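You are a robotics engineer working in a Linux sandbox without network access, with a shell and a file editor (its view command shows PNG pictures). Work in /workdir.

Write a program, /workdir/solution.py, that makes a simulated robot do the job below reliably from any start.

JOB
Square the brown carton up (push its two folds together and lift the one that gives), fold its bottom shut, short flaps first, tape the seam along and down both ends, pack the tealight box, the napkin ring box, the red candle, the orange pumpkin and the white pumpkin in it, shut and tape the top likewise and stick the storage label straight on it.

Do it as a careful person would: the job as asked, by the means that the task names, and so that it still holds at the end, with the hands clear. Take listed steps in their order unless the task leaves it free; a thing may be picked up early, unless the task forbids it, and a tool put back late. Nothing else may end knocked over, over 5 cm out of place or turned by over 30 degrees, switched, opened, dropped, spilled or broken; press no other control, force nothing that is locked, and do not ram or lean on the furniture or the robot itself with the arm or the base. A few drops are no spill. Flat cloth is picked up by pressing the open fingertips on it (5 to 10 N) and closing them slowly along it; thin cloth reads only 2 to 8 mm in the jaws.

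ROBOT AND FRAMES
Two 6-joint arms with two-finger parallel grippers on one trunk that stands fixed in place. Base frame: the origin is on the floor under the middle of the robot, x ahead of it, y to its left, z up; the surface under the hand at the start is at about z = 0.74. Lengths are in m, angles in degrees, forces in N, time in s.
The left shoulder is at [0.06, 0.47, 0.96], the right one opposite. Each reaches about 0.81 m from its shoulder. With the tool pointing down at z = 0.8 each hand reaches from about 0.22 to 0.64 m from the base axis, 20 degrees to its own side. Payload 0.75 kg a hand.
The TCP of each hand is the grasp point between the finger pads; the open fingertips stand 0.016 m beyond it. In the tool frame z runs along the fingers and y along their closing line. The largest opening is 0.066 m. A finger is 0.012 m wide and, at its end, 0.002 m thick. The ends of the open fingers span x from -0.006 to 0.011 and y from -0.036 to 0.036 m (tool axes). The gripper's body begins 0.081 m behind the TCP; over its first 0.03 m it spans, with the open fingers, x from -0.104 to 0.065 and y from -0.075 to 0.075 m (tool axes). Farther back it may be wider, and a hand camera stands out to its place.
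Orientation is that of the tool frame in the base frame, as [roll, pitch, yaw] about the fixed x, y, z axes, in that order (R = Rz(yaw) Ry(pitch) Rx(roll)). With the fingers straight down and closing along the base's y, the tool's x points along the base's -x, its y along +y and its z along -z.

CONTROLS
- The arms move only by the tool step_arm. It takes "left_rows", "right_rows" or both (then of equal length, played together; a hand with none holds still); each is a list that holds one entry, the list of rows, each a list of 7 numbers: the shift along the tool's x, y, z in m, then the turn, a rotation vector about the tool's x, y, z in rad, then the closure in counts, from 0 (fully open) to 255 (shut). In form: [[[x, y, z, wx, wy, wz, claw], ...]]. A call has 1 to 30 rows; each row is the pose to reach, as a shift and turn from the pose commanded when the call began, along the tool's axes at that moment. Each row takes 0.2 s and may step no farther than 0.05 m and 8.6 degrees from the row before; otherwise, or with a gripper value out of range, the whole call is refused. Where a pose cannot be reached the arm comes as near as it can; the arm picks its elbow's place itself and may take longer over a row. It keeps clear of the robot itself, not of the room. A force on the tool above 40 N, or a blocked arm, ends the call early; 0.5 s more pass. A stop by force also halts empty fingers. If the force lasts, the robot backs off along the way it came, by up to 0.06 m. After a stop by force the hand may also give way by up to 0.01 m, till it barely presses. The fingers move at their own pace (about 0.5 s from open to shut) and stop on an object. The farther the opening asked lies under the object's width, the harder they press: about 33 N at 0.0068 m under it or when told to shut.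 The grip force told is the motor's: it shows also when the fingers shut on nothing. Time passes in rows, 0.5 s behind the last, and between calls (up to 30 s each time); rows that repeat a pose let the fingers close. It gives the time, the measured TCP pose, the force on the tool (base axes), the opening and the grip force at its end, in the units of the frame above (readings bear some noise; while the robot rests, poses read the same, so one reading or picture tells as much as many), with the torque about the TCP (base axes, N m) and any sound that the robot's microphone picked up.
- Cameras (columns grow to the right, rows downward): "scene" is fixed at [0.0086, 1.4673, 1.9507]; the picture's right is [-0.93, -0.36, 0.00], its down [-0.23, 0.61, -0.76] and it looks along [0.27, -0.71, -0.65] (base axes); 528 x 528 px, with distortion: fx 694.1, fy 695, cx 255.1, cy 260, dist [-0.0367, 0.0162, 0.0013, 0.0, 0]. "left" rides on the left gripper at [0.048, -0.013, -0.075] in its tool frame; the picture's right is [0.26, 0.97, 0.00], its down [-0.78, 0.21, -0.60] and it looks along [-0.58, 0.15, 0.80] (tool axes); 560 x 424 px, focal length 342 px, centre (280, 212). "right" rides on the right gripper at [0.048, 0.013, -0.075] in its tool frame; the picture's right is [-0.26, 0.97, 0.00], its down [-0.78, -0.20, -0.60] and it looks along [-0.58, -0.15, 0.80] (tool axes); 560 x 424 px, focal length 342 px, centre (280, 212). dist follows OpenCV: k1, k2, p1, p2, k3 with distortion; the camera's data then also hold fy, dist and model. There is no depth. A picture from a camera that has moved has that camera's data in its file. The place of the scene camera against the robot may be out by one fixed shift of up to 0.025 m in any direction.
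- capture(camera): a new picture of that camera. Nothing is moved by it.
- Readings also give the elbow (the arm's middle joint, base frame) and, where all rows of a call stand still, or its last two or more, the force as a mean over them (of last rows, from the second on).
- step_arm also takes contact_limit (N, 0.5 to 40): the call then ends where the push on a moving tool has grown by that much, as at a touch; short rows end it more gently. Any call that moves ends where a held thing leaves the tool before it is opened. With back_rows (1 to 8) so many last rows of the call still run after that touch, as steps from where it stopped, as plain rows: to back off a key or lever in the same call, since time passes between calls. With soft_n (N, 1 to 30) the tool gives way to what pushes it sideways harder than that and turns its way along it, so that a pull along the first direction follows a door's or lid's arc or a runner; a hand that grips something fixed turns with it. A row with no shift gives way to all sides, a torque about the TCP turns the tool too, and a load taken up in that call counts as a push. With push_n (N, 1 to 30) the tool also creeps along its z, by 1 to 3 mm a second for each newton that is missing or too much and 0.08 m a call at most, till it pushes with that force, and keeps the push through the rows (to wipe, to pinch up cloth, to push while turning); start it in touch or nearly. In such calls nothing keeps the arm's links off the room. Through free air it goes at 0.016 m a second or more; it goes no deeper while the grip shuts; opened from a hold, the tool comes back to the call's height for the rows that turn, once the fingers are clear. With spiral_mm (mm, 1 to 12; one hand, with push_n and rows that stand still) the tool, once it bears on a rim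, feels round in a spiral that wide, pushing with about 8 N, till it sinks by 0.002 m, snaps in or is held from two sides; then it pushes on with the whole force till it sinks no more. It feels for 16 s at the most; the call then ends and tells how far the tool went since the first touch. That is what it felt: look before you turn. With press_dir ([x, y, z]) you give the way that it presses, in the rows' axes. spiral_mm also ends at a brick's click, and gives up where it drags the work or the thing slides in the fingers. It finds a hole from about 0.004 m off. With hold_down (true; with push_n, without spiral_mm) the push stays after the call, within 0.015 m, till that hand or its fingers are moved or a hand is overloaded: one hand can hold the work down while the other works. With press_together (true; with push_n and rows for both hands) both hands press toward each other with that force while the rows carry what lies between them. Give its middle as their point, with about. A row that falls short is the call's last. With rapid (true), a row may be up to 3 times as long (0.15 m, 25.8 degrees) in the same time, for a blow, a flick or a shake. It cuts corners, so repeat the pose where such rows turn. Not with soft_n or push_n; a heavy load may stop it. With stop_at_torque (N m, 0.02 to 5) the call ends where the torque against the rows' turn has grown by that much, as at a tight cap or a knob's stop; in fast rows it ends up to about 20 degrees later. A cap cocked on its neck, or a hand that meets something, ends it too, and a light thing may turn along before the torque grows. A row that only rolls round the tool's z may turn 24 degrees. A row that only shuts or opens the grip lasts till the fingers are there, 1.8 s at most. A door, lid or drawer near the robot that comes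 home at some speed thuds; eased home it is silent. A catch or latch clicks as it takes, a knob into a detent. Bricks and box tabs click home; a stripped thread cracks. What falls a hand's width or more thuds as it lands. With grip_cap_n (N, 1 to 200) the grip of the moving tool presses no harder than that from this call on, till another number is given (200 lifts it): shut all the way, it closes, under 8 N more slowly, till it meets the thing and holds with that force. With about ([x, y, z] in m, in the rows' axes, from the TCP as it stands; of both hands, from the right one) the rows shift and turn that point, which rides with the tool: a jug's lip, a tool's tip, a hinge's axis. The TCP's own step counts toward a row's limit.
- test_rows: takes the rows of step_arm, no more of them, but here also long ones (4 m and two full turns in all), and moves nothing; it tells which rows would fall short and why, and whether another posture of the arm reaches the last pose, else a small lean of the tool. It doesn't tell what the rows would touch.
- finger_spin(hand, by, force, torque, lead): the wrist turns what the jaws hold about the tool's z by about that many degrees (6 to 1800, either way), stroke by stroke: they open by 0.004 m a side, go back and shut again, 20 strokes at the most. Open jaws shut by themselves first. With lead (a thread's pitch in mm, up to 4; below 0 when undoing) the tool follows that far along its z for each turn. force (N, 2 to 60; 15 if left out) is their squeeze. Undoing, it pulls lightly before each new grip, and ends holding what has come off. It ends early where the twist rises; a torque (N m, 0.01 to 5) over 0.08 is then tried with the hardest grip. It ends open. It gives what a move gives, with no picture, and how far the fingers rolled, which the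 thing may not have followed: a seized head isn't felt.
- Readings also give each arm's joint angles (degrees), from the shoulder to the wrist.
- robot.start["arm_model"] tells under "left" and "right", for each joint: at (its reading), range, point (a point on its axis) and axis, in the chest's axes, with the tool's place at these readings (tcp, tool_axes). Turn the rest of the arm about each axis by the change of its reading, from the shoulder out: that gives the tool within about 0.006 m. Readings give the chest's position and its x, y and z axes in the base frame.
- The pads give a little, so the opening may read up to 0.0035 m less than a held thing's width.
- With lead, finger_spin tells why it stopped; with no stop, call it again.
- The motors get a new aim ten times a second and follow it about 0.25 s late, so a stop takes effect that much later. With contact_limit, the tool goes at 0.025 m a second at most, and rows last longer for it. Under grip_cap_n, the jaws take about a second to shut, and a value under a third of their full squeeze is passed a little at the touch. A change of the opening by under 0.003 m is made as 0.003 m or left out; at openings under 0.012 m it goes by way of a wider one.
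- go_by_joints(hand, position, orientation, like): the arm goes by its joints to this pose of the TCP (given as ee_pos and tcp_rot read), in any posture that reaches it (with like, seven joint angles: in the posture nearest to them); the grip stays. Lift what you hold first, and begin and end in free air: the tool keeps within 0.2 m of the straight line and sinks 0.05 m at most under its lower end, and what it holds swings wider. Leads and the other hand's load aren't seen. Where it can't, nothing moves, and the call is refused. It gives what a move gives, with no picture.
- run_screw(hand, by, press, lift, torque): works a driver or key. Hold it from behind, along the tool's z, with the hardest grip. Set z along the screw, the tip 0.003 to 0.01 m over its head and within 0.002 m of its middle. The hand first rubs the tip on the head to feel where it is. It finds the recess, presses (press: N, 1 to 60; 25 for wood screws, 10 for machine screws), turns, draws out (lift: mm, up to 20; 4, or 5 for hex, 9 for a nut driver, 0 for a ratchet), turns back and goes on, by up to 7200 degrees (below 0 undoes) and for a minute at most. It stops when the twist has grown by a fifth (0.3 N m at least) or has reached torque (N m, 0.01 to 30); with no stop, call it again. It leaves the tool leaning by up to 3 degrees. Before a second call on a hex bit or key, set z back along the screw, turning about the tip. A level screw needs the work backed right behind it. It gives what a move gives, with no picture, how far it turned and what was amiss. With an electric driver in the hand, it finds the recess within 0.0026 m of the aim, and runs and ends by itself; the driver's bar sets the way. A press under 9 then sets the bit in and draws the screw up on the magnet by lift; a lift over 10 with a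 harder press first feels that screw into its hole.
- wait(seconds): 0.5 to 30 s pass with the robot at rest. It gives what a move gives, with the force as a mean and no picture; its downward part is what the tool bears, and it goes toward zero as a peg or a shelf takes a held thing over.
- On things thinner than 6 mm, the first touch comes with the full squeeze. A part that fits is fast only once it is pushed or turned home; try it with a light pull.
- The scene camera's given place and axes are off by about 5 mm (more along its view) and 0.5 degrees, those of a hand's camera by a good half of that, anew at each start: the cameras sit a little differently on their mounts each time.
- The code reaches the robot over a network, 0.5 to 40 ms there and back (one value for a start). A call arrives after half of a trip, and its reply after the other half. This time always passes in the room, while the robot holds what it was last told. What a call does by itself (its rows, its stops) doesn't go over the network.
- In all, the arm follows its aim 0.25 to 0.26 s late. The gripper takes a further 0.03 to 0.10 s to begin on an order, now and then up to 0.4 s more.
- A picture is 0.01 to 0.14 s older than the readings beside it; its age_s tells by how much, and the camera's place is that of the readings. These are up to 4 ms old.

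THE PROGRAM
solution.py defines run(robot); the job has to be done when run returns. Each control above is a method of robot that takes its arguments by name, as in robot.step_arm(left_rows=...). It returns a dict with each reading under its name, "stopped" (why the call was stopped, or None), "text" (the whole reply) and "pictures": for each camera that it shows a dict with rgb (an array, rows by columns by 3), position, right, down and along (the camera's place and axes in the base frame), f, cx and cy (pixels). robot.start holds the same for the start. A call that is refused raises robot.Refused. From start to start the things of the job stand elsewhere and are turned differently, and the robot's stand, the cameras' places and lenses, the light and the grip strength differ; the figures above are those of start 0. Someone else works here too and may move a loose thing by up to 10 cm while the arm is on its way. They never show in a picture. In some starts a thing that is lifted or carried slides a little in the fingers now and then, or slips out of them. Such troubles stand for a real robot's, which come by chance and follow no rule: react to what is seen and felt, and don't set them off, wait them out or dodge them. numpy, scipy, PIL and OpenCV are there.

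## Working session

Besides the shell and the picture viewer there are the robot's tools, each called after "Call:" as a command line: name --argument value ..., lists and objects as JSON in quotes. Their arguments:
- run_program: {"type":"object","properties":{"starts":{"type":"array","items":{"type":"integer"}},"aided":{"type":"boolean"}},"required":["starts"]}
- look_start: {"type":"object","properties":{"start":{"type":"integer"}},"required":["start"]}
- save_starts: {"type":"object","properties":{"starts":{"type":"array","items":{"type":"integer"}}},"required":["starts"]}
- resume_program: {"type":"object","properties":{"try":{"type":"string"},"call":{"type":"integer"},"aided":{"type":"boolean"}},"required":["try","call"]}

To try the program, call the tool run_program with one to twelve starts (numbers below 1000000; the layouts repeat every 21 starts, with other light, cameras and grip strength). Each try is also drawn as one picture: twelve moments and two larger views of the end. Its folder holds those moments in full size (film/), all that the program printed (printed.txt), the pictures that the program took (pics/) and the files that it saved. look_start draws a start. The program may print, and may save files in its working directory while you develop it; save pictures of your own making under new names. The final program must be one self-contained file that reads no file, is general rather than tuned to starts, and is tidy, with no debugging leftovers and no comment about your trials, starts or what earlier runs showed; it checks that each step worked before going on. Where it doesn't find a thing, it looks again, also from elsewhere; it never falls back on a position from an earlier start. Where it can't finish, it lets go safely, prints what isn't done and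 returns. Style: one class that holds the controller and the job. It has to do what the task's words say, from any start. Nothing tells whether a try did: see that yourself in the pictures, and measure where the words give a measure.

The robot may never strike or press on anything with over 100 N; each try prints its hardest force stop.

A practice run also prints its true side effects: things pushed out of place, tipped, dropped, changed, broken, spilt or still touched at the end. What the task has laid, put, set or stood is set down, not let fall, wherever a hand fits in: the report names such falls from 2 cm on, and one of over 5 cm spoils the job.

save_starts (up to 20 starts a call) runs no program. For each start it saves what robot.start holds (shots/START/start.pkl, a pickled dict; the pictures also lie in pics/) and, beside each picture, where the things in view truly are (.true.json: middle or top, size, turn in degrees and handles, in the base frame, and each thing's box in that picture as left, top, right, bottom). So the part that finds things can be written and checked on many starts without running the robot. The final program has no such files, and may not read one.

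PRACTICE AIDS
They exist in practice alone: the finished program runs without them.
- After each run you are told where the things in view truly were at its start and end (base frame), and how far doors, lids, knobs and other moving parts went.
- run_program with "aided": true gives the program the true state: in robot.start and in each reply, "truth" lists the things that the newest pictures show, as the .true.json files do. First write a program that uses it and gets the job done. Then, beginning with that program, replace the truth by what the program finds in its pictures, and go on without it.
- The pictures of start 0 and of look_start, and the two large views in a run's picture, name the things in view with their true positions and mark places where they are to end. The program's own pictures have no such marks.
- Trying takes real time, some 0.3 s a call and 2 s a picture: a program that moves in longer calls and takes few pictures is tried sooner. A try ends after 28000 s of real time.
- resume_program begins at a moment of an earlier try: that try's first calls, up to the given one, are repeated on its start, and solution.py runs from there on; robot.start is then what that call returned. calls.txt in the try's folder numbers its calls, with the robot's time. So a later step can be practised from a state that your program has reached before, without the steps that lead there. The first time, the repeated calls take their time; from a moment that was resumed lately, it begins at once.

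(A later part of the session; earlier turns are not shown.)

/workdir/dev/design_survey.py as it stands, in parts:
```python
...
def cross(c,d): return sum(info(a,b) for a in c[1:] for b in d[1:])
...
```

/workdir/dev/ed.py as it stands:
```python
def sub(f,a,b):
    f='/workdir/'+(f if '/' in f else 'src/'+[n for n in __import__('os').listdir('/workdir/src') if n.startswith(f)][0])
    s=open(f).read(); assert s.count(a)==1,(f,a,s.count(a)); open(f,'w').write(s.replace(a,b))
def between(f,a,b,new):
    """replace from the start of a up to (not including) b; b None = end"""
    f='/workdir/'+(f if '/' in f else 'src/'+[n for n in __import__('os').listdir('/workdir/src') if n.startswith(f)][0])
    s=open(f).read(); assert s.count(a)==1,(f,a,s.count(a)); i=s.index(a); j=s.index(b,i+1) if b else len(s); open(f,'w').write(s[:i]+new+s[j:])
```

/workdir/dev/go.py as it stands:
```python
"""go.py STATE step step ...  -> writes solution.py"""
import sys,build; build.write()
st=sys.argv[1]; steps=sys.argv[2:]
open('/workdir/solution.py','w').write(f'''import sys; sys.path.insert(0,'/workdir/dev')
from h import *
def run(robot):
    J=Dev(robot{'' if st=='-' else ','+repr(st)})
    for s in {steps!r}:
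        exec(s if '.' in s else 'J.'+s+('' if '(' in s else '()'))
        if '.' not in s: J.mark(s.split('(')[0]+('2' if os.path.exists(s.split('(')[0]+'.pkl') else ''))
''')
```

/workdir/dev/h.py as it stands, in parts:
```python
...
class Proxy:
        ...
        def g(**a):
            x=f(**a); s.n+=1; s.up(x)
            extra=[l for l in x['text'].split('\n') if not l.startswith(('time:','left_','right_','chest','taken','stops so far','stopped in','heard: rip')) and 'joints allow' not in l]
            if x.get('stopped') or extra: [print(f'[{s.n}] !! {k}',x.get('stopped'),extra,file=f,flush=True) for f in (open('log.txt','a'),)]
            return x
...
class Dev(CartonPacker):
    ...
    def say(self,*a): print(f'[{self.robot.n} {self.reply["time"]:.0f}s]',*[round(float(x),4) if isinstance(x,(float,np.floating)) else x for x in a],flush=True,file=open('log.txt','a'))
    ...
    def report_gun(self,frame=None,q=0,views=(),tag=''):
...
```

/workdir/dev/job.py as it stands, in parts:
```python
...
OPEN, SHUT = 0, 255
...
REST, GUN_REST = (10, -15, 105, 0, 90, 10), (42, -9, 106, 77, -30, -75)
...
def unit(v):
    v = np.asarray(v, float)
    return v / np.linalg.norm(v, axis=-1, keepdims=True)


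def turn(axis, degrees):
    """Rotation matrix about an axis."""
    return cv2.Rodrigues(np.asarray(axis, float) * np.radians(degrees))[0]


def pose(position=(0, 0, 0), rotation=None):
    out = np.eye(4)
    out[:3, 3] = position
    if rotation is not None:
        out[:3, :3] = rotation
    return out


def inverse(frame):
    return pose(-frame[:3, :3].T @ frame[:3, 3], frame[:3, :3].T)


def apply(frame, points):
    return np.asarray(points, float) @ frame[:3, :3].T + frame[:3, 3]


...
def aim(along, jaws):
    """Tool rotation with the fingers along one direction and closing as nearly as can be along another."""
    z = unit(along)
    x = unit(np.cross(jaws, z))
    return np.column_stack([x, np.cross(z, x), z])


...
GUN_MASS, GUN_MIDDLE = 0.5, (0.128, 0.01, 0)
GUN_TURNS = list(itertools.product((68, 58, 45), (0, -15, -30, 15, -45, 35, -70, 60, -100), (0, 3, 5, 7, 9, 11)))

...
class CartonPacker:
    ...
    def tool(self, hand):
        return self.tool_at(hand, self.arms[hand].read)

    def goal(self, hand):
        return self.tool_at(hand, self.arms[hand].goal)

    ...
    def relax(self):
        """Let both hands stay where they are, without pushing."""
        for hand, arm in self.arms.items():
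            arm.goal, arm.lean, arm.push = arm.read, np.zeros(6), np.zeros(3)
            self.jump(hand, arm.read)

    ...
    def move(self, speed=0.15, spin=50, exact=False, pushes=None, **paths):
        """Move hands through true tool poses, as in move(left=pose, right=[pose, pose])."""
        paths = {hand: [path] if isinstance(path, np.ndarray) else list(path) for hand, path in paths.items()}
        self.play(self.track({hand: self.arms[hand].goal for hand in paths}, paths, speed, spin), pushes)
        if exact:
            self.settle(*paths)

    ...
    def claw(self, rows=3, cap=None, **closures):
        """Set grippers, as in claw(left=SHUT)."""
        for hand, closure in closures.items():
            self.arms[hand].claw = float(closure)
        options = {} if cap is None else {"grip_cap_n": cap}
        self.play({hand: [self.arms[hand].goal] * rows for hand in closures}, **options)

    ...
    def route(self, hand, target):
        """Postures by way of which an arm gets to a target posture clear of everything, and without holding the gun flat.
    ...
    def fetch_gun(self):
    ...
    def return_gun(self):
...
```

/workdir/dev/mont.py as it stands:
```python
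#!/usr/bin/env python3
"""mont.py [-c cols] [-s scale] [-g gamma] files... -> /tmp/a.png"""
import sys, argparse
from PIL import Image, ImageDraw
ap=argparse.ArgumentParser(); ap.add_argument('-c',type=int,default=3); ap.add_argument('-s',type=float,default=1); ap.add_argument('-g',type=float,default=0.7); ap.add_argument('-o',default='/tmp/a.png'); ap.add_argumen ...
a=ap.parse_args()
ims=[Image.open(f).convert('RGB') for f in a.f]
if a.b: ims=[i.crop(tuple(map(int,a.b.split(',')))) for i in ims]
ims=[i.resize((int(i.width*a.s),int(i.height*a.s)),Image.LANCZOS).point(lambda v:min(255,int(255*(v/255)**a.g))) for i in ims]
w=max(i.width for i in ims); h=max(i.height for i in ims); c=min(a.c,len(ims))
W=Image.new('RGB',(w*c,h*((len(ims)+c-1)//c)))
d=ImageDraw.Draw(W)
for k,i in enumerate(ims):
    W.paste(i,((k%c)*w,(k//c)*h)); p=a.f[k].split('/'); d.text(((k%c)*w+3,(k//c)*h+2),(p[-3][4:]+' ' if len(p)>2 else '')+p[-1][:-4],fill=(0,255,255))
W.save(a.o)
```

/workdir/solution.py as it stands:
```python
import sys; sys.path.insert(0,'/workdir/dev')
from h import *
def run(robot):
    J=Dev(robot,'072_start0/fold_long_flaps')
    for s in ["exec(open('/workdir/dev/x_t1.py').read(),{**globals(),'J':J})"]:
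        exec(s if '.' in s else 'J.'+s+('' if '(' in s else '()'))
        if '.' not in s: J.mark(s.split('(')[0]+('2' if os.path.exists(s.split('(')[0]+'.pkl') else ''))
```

```bash
cd /workdir && python3 - <<'EOF'
import sys; sys.path.insert(0,'/workdir/dev')
from ed import *
sub('10','(68, 58, 45), (0, -15','(68, 60), (0, -15')
EOF
cd dev && python3 go.py 072_start4/fold_long_flaps ready_gun tape_seam return_gun check_tape
```

```text
(no output)
```

Call:
resume_program --try "072_start4" --call 167 --aided true

```text
start 4: the program ran to its end; ended at 600 s after 219 calls; force stops 0; side effects: none; picture: runs/074_start4/film.png
truly, at the start (base frame, m): brown carton middle [0.326, 0.064, 0.742], turned -86.0 degrees; tealight box middle [0.476, 0.435, 0.758], turned 132.0 degrees; brown carton inside top [0.277, 0.06, 0.828], turned -86.0 degrees; napkin ring box middle [0.307, 0.352, 0.76], turned 16.0 degrees; red candle middle [0.655, 0.123, 0.761], turned 97.0 degrees; orange pumpkin middle [0.438, 0.31, 0.762], turned 76.0 degrees; white pumpkin middle [0.571, 0.2, 0.762], turned 41.0 degrees; storage label middle [0.646, -0.39, 0.815], turned -91.0 degrees; brown carton back wall middle [0.34, -0.105, 0.752], turned to 178.0 degrees (shut 90.0, open 0.0); brown carton back top flap middle [0.438, -0.097, 0.752], turned to 0.0 degrees (shut 90.0, open 0.0); brown carton back bottom flap middle [0.241, -0.113, 0.752], turned to 0.0 degrees (shut 90.0, open 0.0); brown carton left wall middle [0.324, 0.099, 0.749], turned to 2.0 degrees (shut 90.0, open 0.0); brown carton front top flap middle [0.425, 0.072, 0.742], turned to 0.0 degrees (shut 90.0, open 0.0); brown carton front bottom flap middle [0.228, 0.057, 0.742],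 turned to 0.0 degrees (shut 90.0, open 0.0); brown carton left top flap middle [0.418, 0.107, 0.749], turned to 0.0 degrees (shut 90.0, open 0.0); brown carton left bottom flap middle [0.229, 0.092, 0.749], turned to 0.0 degrees (shut 90.0, open 0.0)
truly, at the end (base frame, m): brown carton middle [0.307, -0.074, 0.881], turned -54.0 degrees; tealight box middle [0.476, 0.435, 0.758], turned 132.0 degrees; brown carton inside top [0.377, -0.022, 0.931], turned -54.0 degrees; napkin ring box middle [0.307, 0.352, 0.76], turned 16.0 degrees; red candle middle [0.655, 0.123, 0.761], turned 97.0 degrees; orange pumpkin middle [0.438, 0.31, 0.762], turned 76.0 degrees; white pumpkin middle [0.571, 0.2, 0.762], turned 41.0 degrees; storage label middle [0.646, -0.39, 0.815], turned -91.0 degrees; brown carton left bottom flap middle [0.331, 0.038, 0.933], turned to 90.0 degrees (shut 90.0, open 0.0); brown carton right bottom flap middle [0.427, -0.088, 0.933], turned to 90.0 degrees (shut 90.0, open 0.0); brown carton front bottom flap middle [0.342, -0.048, 0.937], turned to 90.2 degrees (shut 90.0, open 0.0); brown carton back bottom flap middle [0.416, -0.002, 0.937], turned to 90.3 degrees (shut 90.0, open 0.0); brown carton left wall middle [0.307, 0.073, 0.881], turned to 87.7 degrees (shut 90.0, open 0.0); brown carton right wall middle [0.451, -0.123, 0.881], turned to 87.7 degrees (shut 90.0, open 0.0); brown carton back wall middle [0.451, 0.024, 0.881], turned to 92.3 degrees (shut 90.0, open 0.0); brown carton right top flap middle [0.451, -0.123, 0.787], turned to 0.1 degrees (shut 90.0, open 0.0)
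truly, parts that move: brown carton back wall turns from 90 (shut) to 0 (open) degrees: 178 at the start, 46.3 to 178 on the way, 92.3 at the end; brown carton back top flap turns from 90 (shut) to 0 (open) degrees: 0 at the start, 0 to 5.5 on the way, 1.6 at the end; brown carton back bottom flap turns from 90 (shut) to 0 (open) degrees: 0 at the start, -5.7 to 90.3 on the way, 90.3 at the end; brown carton left wall turns from 90 (shut) to 0 (open) degrees: 2 at the start, 2 to 133.7 on the way, 87.7 at the end; brown carton front top flap turns from 90 (shut) to 0 (open) degrees: 0 at the start, -2.8 to 4.3 on the way, 0.2 at the end; brown carton front bottom flap turns from 90 (shut) to 0 (open) degrees: 0 at the start, -4.7 to 90.3 on the way, 90.2 at the end; brown carton left top flap turns from 90 (shut) to 0 (open) degrees: 0 at the start, 0 to 0 on the way, -0 at the end; brown carton left bottom flap turns from 90 (shut) to 0 (open) degrees: 0 at the start, 0 to 126.9 on the way, 90 at the end
resumed 167 301.9 301.9
```

```bash
cd /workdir && cut -c1-120 runs/074_start4/log.txt | sed 's/  */ /g; s/\[ /[/g; s/ [0-9]*s\]/]/; s/ F[0-9]* q2 [-.0-9]*//; s/true/t/' | head -130
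```

```text
[170] see tape gun m1.73 q0.79 [-6. -1. 2.] y-0
[170] plan right take [60, 0, 3] 16
[172] see tape gun m0.00 q0.62 [-8. -3. 1.] y-0
[174] grasp tape gun 0.0221 20.7
[174] plan right lift [68, -15, 3] 19
[175] [-76 -402 35] t [-70 -398 36] sw [1 0] w21.9 
[183] gun fit q0.49 [4. 2. -3.] [1.9 -0.8 -0.8]
[183] [-1 -184 165] t [3 -183 168] sw [1 0] w21.9 
[184] MARK ready_gun
[191] gun fit q0.57 [-1. -0. 2.] [0. -0.1 -0.9]
[191] [-1 -180 166] t [3 -183 168] sw [1 1] w21.9 
[197] carton q0.61 err [-1. -2. -0.] y0.2 skew -2.4 [52. 89. 55. 89.]
[197] bbf=51.7 fbf=53.2 lbf=88.9 lw=87.8 rbf=88.9 C(307 -78 881 y-54 t90)
[197] plan right roll [70] 50
[198] plan left bear [0, 0.06, 90, 40] 50
[204] hold lw=87.7 C(307 -76 883 y-54 t90) |l e3,-2,1 F-4.9,8.3,19 w65.1 |r e0,0,-2 F-0.2,0.1,1 w21.9
[206] set [-1 -129 3] t [3 -138 1] sw [1 2] w21.9 
[207] 0.0 [-1 -124 3] t [2 -139 -1] sw [1 6] w22.4 
[208] 0.2 [-2 -124 9] t [3 -139 5] sw [1 6] w22.4 
[209] 0.4 [-2 -124 15] t [1 -138 11] sw [1 6] w22.4 
[210] 0.6 [-1 -123 22] t [2 -137 18] sw [1 5] w22.4 
[211] 0.7 [-1 -123 29] t [2 -137 25] sw [1 5] w22.4 
[212] 0.7 [-1 -123 33] t [2 -137 29] sw [1 5] w22.4 
[213] 0.9 [-1 -121 40] t [3 -137 36] sw [1 6] w22.4 
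[214] 0.9 [0 -121 47] t [3 -138 42] sw [1 7] w22.4 
[215] 0.9 [-1 -121 54] t [4 -136 49] sw [1 6] w22.4 
[215] rips [0. 48.]
[218] set [-1 -133 4] t [2 -137 0] sw [1 2] w21.9 
[219] 0.0 [-2 -120 3] t [1 -137 -3] sw [1 7] w23.0 
[220] 0.2 [-3 -117 10] t [-2 -138 3] sw [0 8] w23.0 
[221] 0.3 [-2 -116 17] t [-1 -138 10] sw [0 9] w23.2 
[222] 0.3 [-2 -116 22] t [-1 -138 15] sw [0 9] w23.2 
[223] 0.4 [-2 -115 28] t [-1 -139 20] sw [0 9] w23.2 
[224] 0.6 [-2 -115 35] t [0 -138 28] sw [0 9] w23.2 
[225] 0.6 [-2 -115 40] t [-1 -135 34] sw [0 8] w23.2 
[226] 0.7 [-1 -114 47] t [0 -138 40] sw [0 9] w23.2 
[227] 0.7 [-1 -114 54] t [0 -136 46] sw [0 9] w23.2 
[227] rips [0. 48.]
[228] corner [0 -125 58] t [-1 -136 50] sw [0 5] w22.4 
[234] set [1 -117 74] t [1 -119 68] sw [0 2] w21.9 rip
[235] 0.0 [-4 -119 69] t [0 -120 68] sw [1 2] w21.9 rip
[236] 0.3 [-5 -117 69] t [0 -115 68] sw [1 1] w21.9 
[237] 1.0 [-4 -105 69] t [0 -105 67] sw [1 2] w21.9 
[238] 1.1 [-2 -98 69] t [1 -97 67] sw [1 1] w21.9 
[239] 1.1 [-1 -91 69] t [1 -91 67] sw [1 2] w21.9 rip
[240] 0.9 [-2 -86 69] t [0 -85 67] sw [0 2] w21.9 
[241] 0.9 [-2 -81 69] t [2 -81 68] sw [1 2] w21.9 
[242] 1.0 [-2 -75 69] t [0 -76 67] sw [0 2] w21.9 rip
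[243] 1.1 [-4 -65 69] t [0 -65 67] sw [1 2] w21.9 
[244] 0.8 [-2 -61 69] t [1 -62 67] sw [1 2] w21.9 
[245] 0.7 [-2 -59 69] t [2 -57 68] sw [1 1] w21.9 
[246] 1.0 [-2 -50 69] t [1 -49 67] sw [1 2] w21.9 rip
[247] 0.9 [-3 -43 69] t [1 -43 68] sw [1 2] w21.9 
[248] 0.9 [-2 -38 69] t [0 -37 68] sw [1 1] w21.9 
[249] 0.9 [-2 -32 69] t [0 -30 68] sw [1 1] w21.9 rip
[250] 0.9 [-1 -26 69] t [2 -25 68] sw [1 2] w21.9 
[251] 0.9 [-1 -20 69] t [2 -19 68] sw [1 2] w21.9 
[252] 0.9 [-1 -15 70] t [2 -14 68] sw [1 2] w21.9 rip
[253] 0.9 [-1 -10 70] t [1 -11 68] sw [1 2] w21.9 
[253] rips [-3. 0. 25. 41. 66. 84. 101. 106.]
[255] !! step_arm None ['heard: snap']
[257] set [-2 -117 69] t [3 -117 67] sw [1 2] w21.9 snaprip
[258] 0.0 [-4 -119 68] t [2 -116 68] sw [2 1] w21.9 snaprip
[259] 0.3 [-5 -119 68] t [3 -116 67] sw [2 1] w21.9 
[260] 1.1 [-4 -115 69] t [3 -116 68] sw [2 2] w21.9 
[261] 2.2 [-7 -86 69] t [-2 -88 67] sw [1 2] w21.9 rip
[262] 1.0 [-6 -86 69] t [-2 -87 68] sw [1 2] w21.9 
[263] 0.4 [-5 -86 69] t [-2 -87 67] sw [1 2] w21.9 
[264] 0.4 [-4 -84 69] t [-2 -84 68] sw [1 2] w21.9 
[265] 0.8 [-4 -78 69] t [-1 -78 68] sw [1 2] w21.9 
[266] 1.3 [-5 -65 69] t [-2 -66 67] sw [1 2] w21.9 rip
[267] 1.0 [-5 -61 69] t [0 -60 67] sw [1 2] w21.9 
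[268] 0.9 [-4 -55 68] t [-1 -55 67] sw [1 2] w21.9 rip
[269] 0.8 [-3 -52 69] t [1 -52 67] sw [1 2] w21.9 
[270] 0.9 [-3 -44 69] t [-1 -45 68] sw [1 2] w21.9 
[271] 1.0 [-4 -40 69] t [0 -39 68] sw [1 2] w21.9 
[272] 1.1 [-4 -31 69] t [-1 -29 67] sw [1 1] w21.9 rip
[273] 1.0 [-4 -25 69] t [-1 -26 67] sw [1 2] w21.9 
[274] 0.9 [-4 -20 69] t [-2 -19 67] sw [1 2] w21.9 
[275] 0.9 [-4 -15 69] t [-2 -14 67] sw [1 2] w21.9 rip
[276] 1.0 [-4 -10 69] t [-3 -9 67] sw [1 2] w21.9 
[276] rips [-3. 0. 30. 51. 61. 85. 101. 106.]
[277] plan left bear [0.06, 0.05, 45, 60] 16
[282] hold btf=1.1 lw=87.7 C(306 -74 881 y-54 t90) |l e2,0,3 F1.8,-2.2,15 w30.0 |r e-2,0,-1 F2.0,1.1,0 w21.9
[283] 0.0 [-3 -8 69] t [-2 -8 67] sw [1 2] w21.9 
[284] 0.0 [-2 -8 69] t [-1 -6 68] sw [1 1] w21.9 
[285] 0.4 [-2 -2 69] t [-1 -1 68] sw [0 2] w21.9 
[286] 0.8 [-2 9 69] t [-1 12 67] sw [1 1] w21.9 rip
[287] 0.6 [-2 16 69] t [-1 18 67] sw [1 1] w21.9 
[288] 0.4 [-1 20 69] t [1 19 67] sw [1 2] w21.9 
[289] 0.5 [-1 25 69] t [0 25 67] sw [1 2] w21.9 rip
[290] 0.6 [-1 33 69] t [-2 33 67] sw [0 2] w21.9 
[291] 0.4 [-2 38 69] t [-1 39 67] sw [1 1] w21.9 
[292] 0.4 [-1 44 69] t [-2 43 67] sw [0 2] w21.9 rip
[293] 0.4 [-1 49 70] t [-1 46 67] sw [0 2] w21.9 
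[294] 0.6 [-1 56 69] t [-2 56 67] sw [0 2] w21.9 
[295] 0.6 [-1 63 70] t [0 62 67] sw [1 2] w21.9 rip
[296] 0.5 [-1 69 69] t [-1 70 67] sw [0 1] w21.9 
[297] 0.4 [0 75 69] t [0 76 67] sw [0 1] w21.9 
[298] 0.3 [0 77 70] t [0 77 67] sw [0 2] w21.9 
[299] 0.6 [0 83 70] t [-1 83 68] sw [0 2] w21.9 rip
[300] 0.9 [-2 91 70] t [-3 91 67] sw [0 2] w21.9 
[301] 1.0 [-2 100 70] t [-3 100 67] sw [0 2] w21.9 
[302] 0.8 [-1 105 70] t [-1 104 67] sw [1 2] w21.9 rip
[303] 0.7 [-1 111 70] t [-2 111 67] sw [0 2] w21.9 
[304] 0.6 [0 117 70] t [-1 116 67] sw [0 2] w21.9 
[305] 0.5 [0 117 70] t [-1 115 67] sw [0 2] w21.9 
[306] 0.6 [-1 119 70] t [-1 118 67] sw [0 2] w21.9 
[306] rips [0. 19. 35. 54. 73. 93. 115. 129.]
[308] !! step_arm None ['heard: snap']
[312] set [3 -7 74] t [2 -7 67] sw [0 2] w21.9 snaprip
[313] 0.0 [-4 -9 69] t [-1 -7 67] sw [1 1] w21.9 snaprip
[314] 0.0 [-3 -8 69] t [-3 -7 68] sw [0 1] w21.9 
[315] 0.4 [-1 -2 69] t [0 -2 68] sw [1 2] w21.9 
[316] 0.8 [-2 11 70] t [-1 13 67] sw [1 1] w21.9 rip
[317] 0.5 [-1 15 69] t [-1 15 67] sw [0 2] w21.9 
[318] 0.5 [-1 18 69] t [0 18 68] sw [1 2] w21.9 
[319] 0.7 [-1 24 69] t [2 26 68] sw [1 1] w21.9 rip
[320] 0.8 [-2 36 69] t [-1 36 67] sw [0 2] w21.9 
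[321] 0.5 [-2 38 69] t [-3 38 68] sw [0 2] w21.9 
[322] 0.5 [-1 44 69] t [0 45 68] sw [1 2] w21.9 rip
[323] 0.5 [-1 50 69] t [0 50 68] sw [1 1] w21.9 
[324] 0.5 [-1 56 69] t [0 56 67] sw [1 2] w21.9 
[325] 0.5 [0 60 69] t [0 60 68] sw [0 2] w21.9 
[326] 0.7 [1 69 69] t [0 70 68] sw [0 2] w21.9 rip
[327] 0.6 [1 74 69] t [-1 75 67] sw [0 1] w21.9 
[328] 0.6 [1 80 69] t [-1 80 67] sw [0 2] w21.9 
[329] 0.6 [0 85 69] t [-1 84 68] sw [0 2] w21.9 rip
[330] 0.7 [0 93 69] t [0 93 67] sw [1 2] w21.9 
[331] 0.6 [0 99 69] t [0 98 67] sw [0 2] w21.9 
```

```bash
cd /workdir && cat > dev/lg.sh <<'EOF'
#!/bin/bash
cut -c1-150 /workdir/runs/$1/log.txt | sed 's/  */ /g; s/\[ /[/g; s/ [0-9]*s\]/]/; s/ F[0-9]* q2 [-.0-9]*//; s/true/t/'
EOF
chmod +x dev/lg.sh; dev/lg.sh 074_start4 | sed -n '131,200p'; ls runs/074_start4/v | tail -8; cd runs/074_start4/v; python3 /workdir/dev/mont.py -c 2 -s 1 $(ls *left.jpg *right.jpg | sort | tail -2) $(ls *fit.jpg | sed -n 3,4p)
```

```text
[332] 0.5 [1 104 70] t [-1 105 67] sw [0 2] w21.9 rip
[333] 0.5 [1 109 69] t [0 108 68] sw [0 2] w21.9 
[334] 0.6 [0 115 70] t [-2 117 68] sw [0 1] w21.9 
[335] 0.6 [0 117 70] t [-1 118 68] sw [0 2] w21.9 
[336] 0.8 [-1 125 69] t [-2 124 66] sw [0 2] w21.9 
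[336] rips [0. 1. 21. 34. 54. 79. 95. 114. 129.]
[337] !! step_arm None ['heard: snap, rip, snap']
[339] set [1 129 50] t [1 134 25] sw [0 -4] w23.2 
[340] 1.2 [1 124 48] t [2 134 14] sw [0 -7] w24.3 
[341] 0.5 [3 123 42] t [6 133 9] sw [1 -7] w24.0 
[342] 0.0 [5 123 40] t [6 134 5] sw [0 -8] w24.0 
[343] 0.0 [4 123 35] t [6 135 -1] sw [0 -8] w24.3 
[344] 0.0 [5 121 25] t [5 134 -13] sw [0 -9] w24.6 
[345] 0.0 [5 120 25] t [6 134 -14] sw [0 -9] w24.6 
[346] 0.0 [4 121 14] t [5 134 -25] sw [0 -9] w24.6 
[347] 0.0 [5 121 10] t [6 134 -27] sw [0 -9] w24.6 
[348] 0.0 [5 120 7] t [7 135 -32] sw [0 -9] w24.6 
[349] 0.0 [5 121 6] t [5 135 -33] sw [0 -9] w24.6 
[349] rips [0. 50.]
[352] set [3 122 52] t [4 135 12] sw [0 -9] w24.6 
[353] 1.2 [3 119 47] t [4 135 4] sw [0 -10] w24.8 
[354] 0.4 [5 118 44] t [6 135 0] sw [0 -11] w25.1 
[355] 0.0 [5 117 37] t [7 134 -7] sw [0 -11] w25.1 
[356] 0.0 [5 117 36] t [6 135 -10] sw [0 -11] w25.1 
[357] 0.0 [5 116 25] t [7 134 -21] sw [0 -12] w25.4 
[358] 0.0 [5 115 21] t [6 134 -25] sw [0 -12] w25.4 
[359] 0.0 [6 116 11] t [9 134 -36] sw [0 -12] w25.4 
[360] 0.0 [6 116 10] t [8 135 -38] sw [0 -12] w25.4 
[361] 0.0 [6 115 3] t [8 134 -45] sw [0 -12] w25.4 
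[361] rips [0. 50.]
[362] cut [2 122 6] t [8 155 -30] sw [0 -12] w25.4 
[363] [-1 180 24] t [3 216 -8] sw [0 -12] w25.4 
[365] tuck 89.9027 56.0974 29.9676 60 11.0199
[367] [-348 -373 173] t [-341 -385 137] sw [-2 -9] w24.3 
[368] MARK tape_seam
[368] plan right lay [68, -15, 5] 19
[375] [-73 -401 -102] t [-161 -468 -66] sw [-36 3] w22.1 
[379] MARK return_gun
[385] carton q0.52 err [1. 1. 2.] y-0.2 skew -2.0 [90. 90. 87. 90.]
[385] rw=87.7 C(307 -74 881 y-54 t90)
[386] MARK check_tape
0197_left.pkl
0382_fit.jpg
0382_left.jpg
0382_left.pkl
0385.fit
0385_fit.jpg
0385_right.jpg
0385_right.pkl
```

View /tmp/a.png

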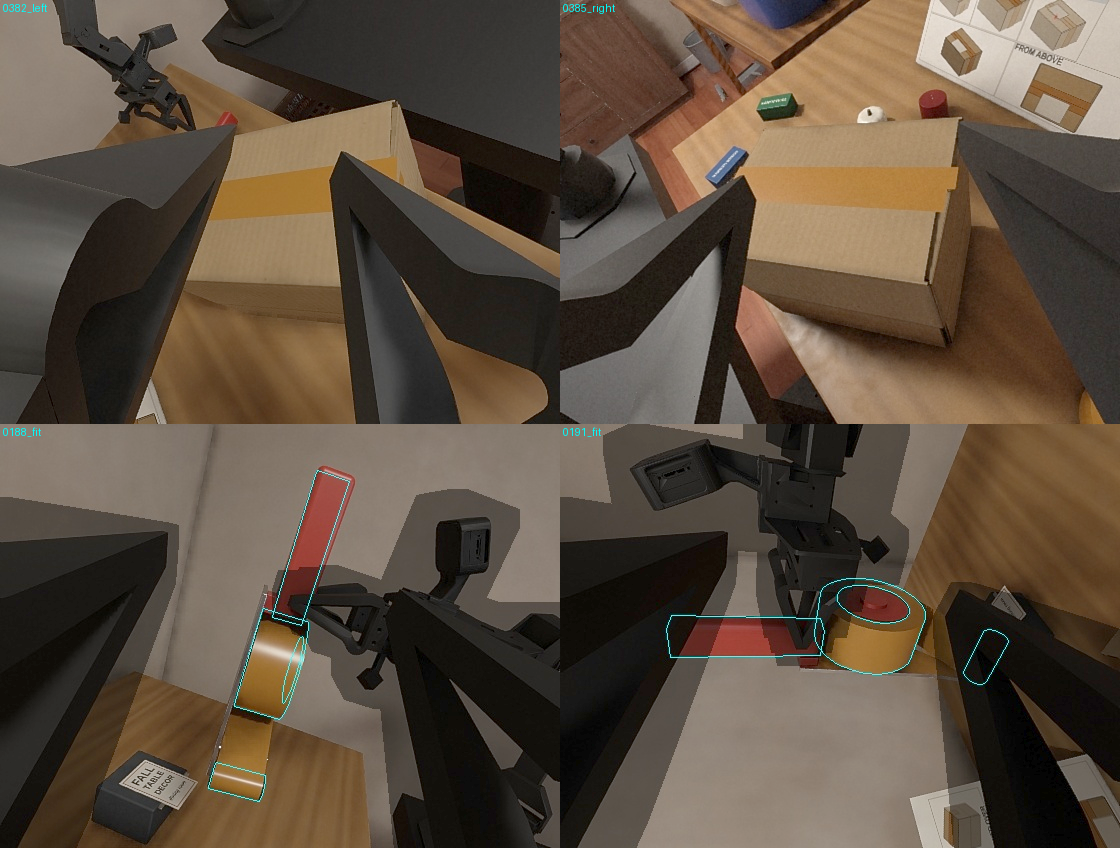

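```bash
cd /workdir
cat > dev/x_pry.py <<'EOF'
import job
arm=J.arms['right']
def test(beta,x,z,flip=0):
    job.GUN_GRIP=pose([x,0,z],turn(Y,-beta)@aim(-Z,-Y)@turn(Z,180*flip))
    J.say('#### beta',beta,x,z)
    try: J.fetch_gun()
    except Unfinished as e:
        J.say('fail',e); J.relax(); J.claw(right=OPEN); J.move(right=J.goal('right')@pose(-.07*Z)); return
    up=J.goal('right'); low=pose(-.16*Z)@up; J.move(.08,right=low)
    P=arm.grip@pose([x,0,0])
    for th in (0,4,8,12,16,20,25,30):
        try: J.move(.05,15,right=[low@P@pose(rotation=turn(Z,-th))@inverse(P)]*3)
        except Unfinished as e: J.say('fail',e); break
        G=J.tool('right')@arm.grip; g=J.robot.T['red tape gun']; d=G[:3,:3].T@(np.array(g['centre'])-g['handles'][0])
        J.say(th,'M %.2f'%(np.array(J.reply['right_moment'])@G[:3,2]),'w%.1f'%(arm.width*1e3),'sw',np.degrees(np.cross(unit([.0934,.017,0]),unit(d))[1:]).round(),(apply(inverse(G),g['handles'][0])*1e3).round())
        if arm.width>.026: break
    J.move(.05,20,right=[low,up]); J.report_gun(); J.return_gun()
for c in CONF: test(*c)
EOF
cd dev && python3 go.py 072_start4/fold_long_flaps "exec(open('/workdir/dev/x_pry.py').read(),{**globals(),'J':J,'CONF':[(0,.0595,.009),(0,.057,0),(-22,.048,.005),(22,.063,.005),(38,.063,.005)]})"
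```

```text
(no output)
```

Call:
resume_program --try "072_start4" --call 167 --aided true

```text
start 4: the program ran to its end; ended at 568 s after 133 calls; force stops 0; side effects: none; picture: runs/075_start4/film.png
truly, at the start (base frame, m): brown carton middle [0.326, 0.064, 0.742], turned -86.0 degrees; tealight box middle [0.476, 0.435, 0.758], turned 132.0 degrees; brown carton inside top [0.277, 0.06, 0.828], turned -86.0 degrees; napkin ring box middle [0.307, 0.352, 0.76], turned 16.0 degrees; red candle middle [0.655, 0.123, 0.761], turned 97.0 degrees; orange pumpkin middle [0.438, 0.31, 0.762], turned 76.0 degrees; white pumpkin middle [0.571, 0.2, 0.762], turned 41.0 degrees; storage label middle [0.646, -0.39, 0.815], turned -91.0 degrees; brown carton back wall middle [0.34, -0.105, 0.752], turned to 178.0 degrees (shut 90.0, open 0.0); brown carton back top flap middle [0.438, -0.097, 0.752], turned to 0.0 degrees (shut 90.0, open 0.0); brown carton back bottom flap middle [0.241, -0.113, 0.752], turned to 0.0 degrees (shut 90.0, open 0.0); brown carton left wall middle [0.324, 0.099, 0.749], turned to 2.0 degrees (shut 90.0, open 0.0); brown carton front top flap middle [0.425, 0.072, 0.742], turned to 0.0 degrees (shut 90.0, open 0.0); brown carton front bottom flap middle [0.228, 0.057, 0.742], turned to 0.0 degrees (shut 90.0, open 0.0); brown carton left top flap middle [0.418, 0.107, 0.749], turned to 0.0 degrees (shut 90.0, open 0.0); brown carton left bottom flap middle [0.229, 0.092, 0.749], turned to 0.0 degrees (shut 90.0, open 0.0)
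truly, at the end (base frame, m): brown carton middle [0.307, -0.078, 0.881], turned -54.0 degrees; tealight box middle [0.476, 0.435, 0.758], turned 132.0 degrees; napkin ring box middle [0.307, 0.352, 0.76], turned 16.0 degrees; red candle middle [0.655, 0.123, 0.761], turned 97.0 degrees; orange pumpkin middle [0.438, 0.31, 0.762], turned 76.0 degrees; white pumpkin middle [0.571, 0.2, 0.762], turned 41.0 degrees; storage label middle [0.646, -0.39, 0.815], turned -91.0 degrees; red tape gun middle [0.429, -0.337, 0.769], turned 15.0 degrees; brown carton back bottom flap middle [0.424, 0.0, 0.964], turned to 51.7 degrees (shut 90.0, open 0.0); brown carton left bottom flap middle [0.332, 0.034, 0.934], turned to 88.9 degrees (shut 90.0, open 0.0); brown carton left wall middle [0.308, 0.069, 0.881], turned to 87.8 degrees (shut 90.0, open 0.0); brown carton front bottom flap middle [0.335, -0.057, 0.963], turned to 53.2 degrees (shut 90.0, open 0.0); brown carton right top flap middle [0.451, -0.128, 0.787], turned to 0.0 degrees (shut 90.0, open 0.0); brown carton back wall middle [0.451, 0.019, 0.881], turned to 92.2 degrees (shut 90.0, open 0.0); brown carton right bottom flap middle [0.427, -0.092, 0.934], turned to 88.9 degrees (shut 90.0, open 0.0); brown carton front top flap middle [0.308, -0.077, 0.783], turned to 1.6 degrees (shut 90.0, open 0.0)
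truly, parts that move: brown carton back wall turns from 90 (shut) to 0 (open) degrees: 178 at the start, 92.2 to 178 on the way, 92.2 at the end; brown carton back top flap turns from 90 (shut) to 0 (open) degrees: 0 at the start, 0 to 0 on the way, 0 at the end; brown carton back bottom flap turns from 90 (shut) to 0 (open) degrees: 0 at the start, 0 to 51.7 on the way, 51.7 at the end; brown carton left wall turns from 90 (shut) to 0 (open) degrees: 2 at the start, 2 to 87.8 on the way, 87.8 at the end; brown carton front top flap turns from 90 (shut) to 0 (open) degrees: 0 at the start, 0 to 1.6 on the way, 1.6 at the end; brown carton front bottom flap turns from 90 (shut) to 0 (open) degrees: 0 at the start, 0 to 53.2 on the way, 53.2 at the end; brown carton left top flap turns from 90 (shut) to 0 (open) degrees: 0 at the start, 0 to 0 on the way, 0 at the end; brown carton left bottom flap turns from 90 (shut) to 0 (open) degrees: 0 at the start, 0 to 88.9 on the way, 88.9 at the end
resumed 167 301.9 301.9
```

```bash
cd /workdir && dev/lg.sh 075_start4 | grep -v "see tape\|plan right"
```

```text
[167] #### beta 0 0.0595 0.009
[177] grasp tape gun 0.0221 20.5
[178] [-76 -401 37] t [-71 -395 37] sw [1 0] w21.9 
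[180] 0 M -0.11 w21.9 sw [1. 0.] [6. 1. -3.]
[181] 4 M 0.38 w21.9 sw [1. 0.] [6. 1. -3.]
[182] 8 M 0.50 w22.1 sw [-1. 3.] [6. -2. -5.]
[183] 12 M 0.59 w23.0 sw [-4. 6.] [6. -5. -9.]
[184] 16 M 0.57 w23.5 sw [-6. 9.] [7. -8. -11.]
[185] 20 M 0.60 w24.3 sw [-8. 12.] [8. -10. -13.]
[186] 25 M 1.00 w25.1 sw [-10. 14.] [8. -12. -15.]
[187] 30 M 1.18 w26.2 sw [-8. 16.] [10. -15. -13.]
[188] [-75 -403 36] t [-101 -432 56] sw [-16 1] w21.9 
[190] [-75 -401 -109] t [-100 -429 -90] sw [-15 0] w21.9 
[193] #### beta 0 0.057 0
[204] grasp tape gun 0.0219 21.5
[205] [-73 -403 37] t [-65 -397 38] sw [1 0] w21.9 
[207] 0 M -0.11 w21.9 sw [1. -0.] [7. 2. -4.]
[208] 4 M 0.37 w21.9 sw [1. 1.] [7. 1. -5.]
[209] 8 M 0.52 w22.4 sw [-2. 3.] [8. -1. -7.]
[210] 12 M 0.58 w23.0 sw [-3. 6.] [7. -4. -9.]
[211] 16 M 0.60 w23.5 sw [-5. 9.] [8. -6. -11.]
[212] 20 M 0.64 w24.3 sw [-7. 11.] [8. -9. -13.]
[213] 25 M 0.95 w25.1 sw [-9. 14.] [9. -11. -15.]
[214] 30 M 1.32 w26.2 sw [-8. 16.] [10. -13. -13.]
[215] [-71 -404 37] t [-89 -426 52] sw [-12 0] w21.9 
[217] [-73 -404 -106] t [-91 -426 -92] sw [-12 0] w21.9 
[220] #### beta -22 0.048 0.005
[229] grasp tape gun 0.0219 21.1
[230] [-72 -407 34] t [-67 -403 33] sw [1 0] w21.9 
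[232] 0 M -0.22 w21.9 sw [1. -0.] [7. 1. -3.]
[233] 4 M 0.37 w21.9 sw [0. 1.] [7. 1. -4.]
[234] 8 M 0.59 w21.9 sw [-1. 2.] [7. -0. -5.]
[235] 12 M 0.66 w22.4 sw [-5. 4.] [7. -1. -7.]
[236] 16 M 0.69 w23.2 sw [-7. 6.] [8. -3. -8.]
[237] 20 M 0.88 w24.3 sw [-7. 10.] [8. -6. -9.]
[238] 25 M 1.25 w25.1 sw [-7. 12.] [9. -7. -8.]
[239] 30 M 1.36 w26.7 sw [-5. 16.] [11. -10. -7.]
[240] [-70 -406 32] t [-81 -425 43] sw [-9 0] w21.9 
[243] [-69 -407 -104] t [-80 -427 -92] sw [-9 0] w21.9 
[246] #### beta 22 0.063 0.005
[255] grasp tape gun 0.0232 20.9
[256] [-63 -411 39] t [-54 -406 40] sw [2 0] w21.9 
[258] 0 M -0.30 w21.9 sw [2. -1.] [9. 2. -2.]
[259] 4 M 0.32 w21.9 sw [1. 0.] [9. 1. -3.]
[260] 8 M 0.57 w21.9 sw [1. 2.] [9. -1. -3.]
[261] 12 M 0.54 w22.4 sw [-1. 4.] [9. -3. -6.]
[262] 16 M 0.70 w23.2 sw [-3. 7.] [9. -6. -8.]
[263] 20 M 0.72 w24.3 sw [-5. 11.] [11. -11. -11.]
[264] 25 M 0.74 w25.1 sw [-8. 14.] [12. -13. -14.]
[265] 30 M 0.82 w26.2 sw [-10. 16.] [13. -17. -17.]
[266] [-62 -412 38] t [-80 -437 55] sw [-13 1] w21.9 
[269] [-60 -409 -104] t [-78 -434 -87] sw [-13 0] w21.9 
[272] #### beta 38 0.063 0.005
[284] grasp tape gun 0.0238 20.0
[285] [-52 -406 38] t [-46 -401 35] sw [1 -1] w21.9 
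[287] 0 M -0.27 w21.9 sw [1. -1.] [7. 1. -3.]
[288] 4 M 0.32 w21.9 sw [1. -0.] [7. 1. -3.]
[289] 8 M 0.58 w21.9 sw [0. 1.] [8. -1. -3.]
[290] 12 M 0.69 w22.7 sw [-2. 5.] [8. -5. -6.]
[291] 16 M 0.71 w23.5 sw [-5. 7.] [9. -7. -11.]
[292] 20 M 0.75 w24.0 sw [-7. 10.] [11. -10. -13.]
[293] 25 M 0.76 w25.1 sw [-11. 12.] [12. -13. -18.]
[294] 30 M 0.61 w25.9 sw [-15. 15.] [14. -16. -22.]
[295] [-52 -404 37] t [-80 -438 59] sw [-18 1] w21.9 
[297] [-54 -398 -109] t [-90 -425 -86] sw [-18 1] w21.9 
```

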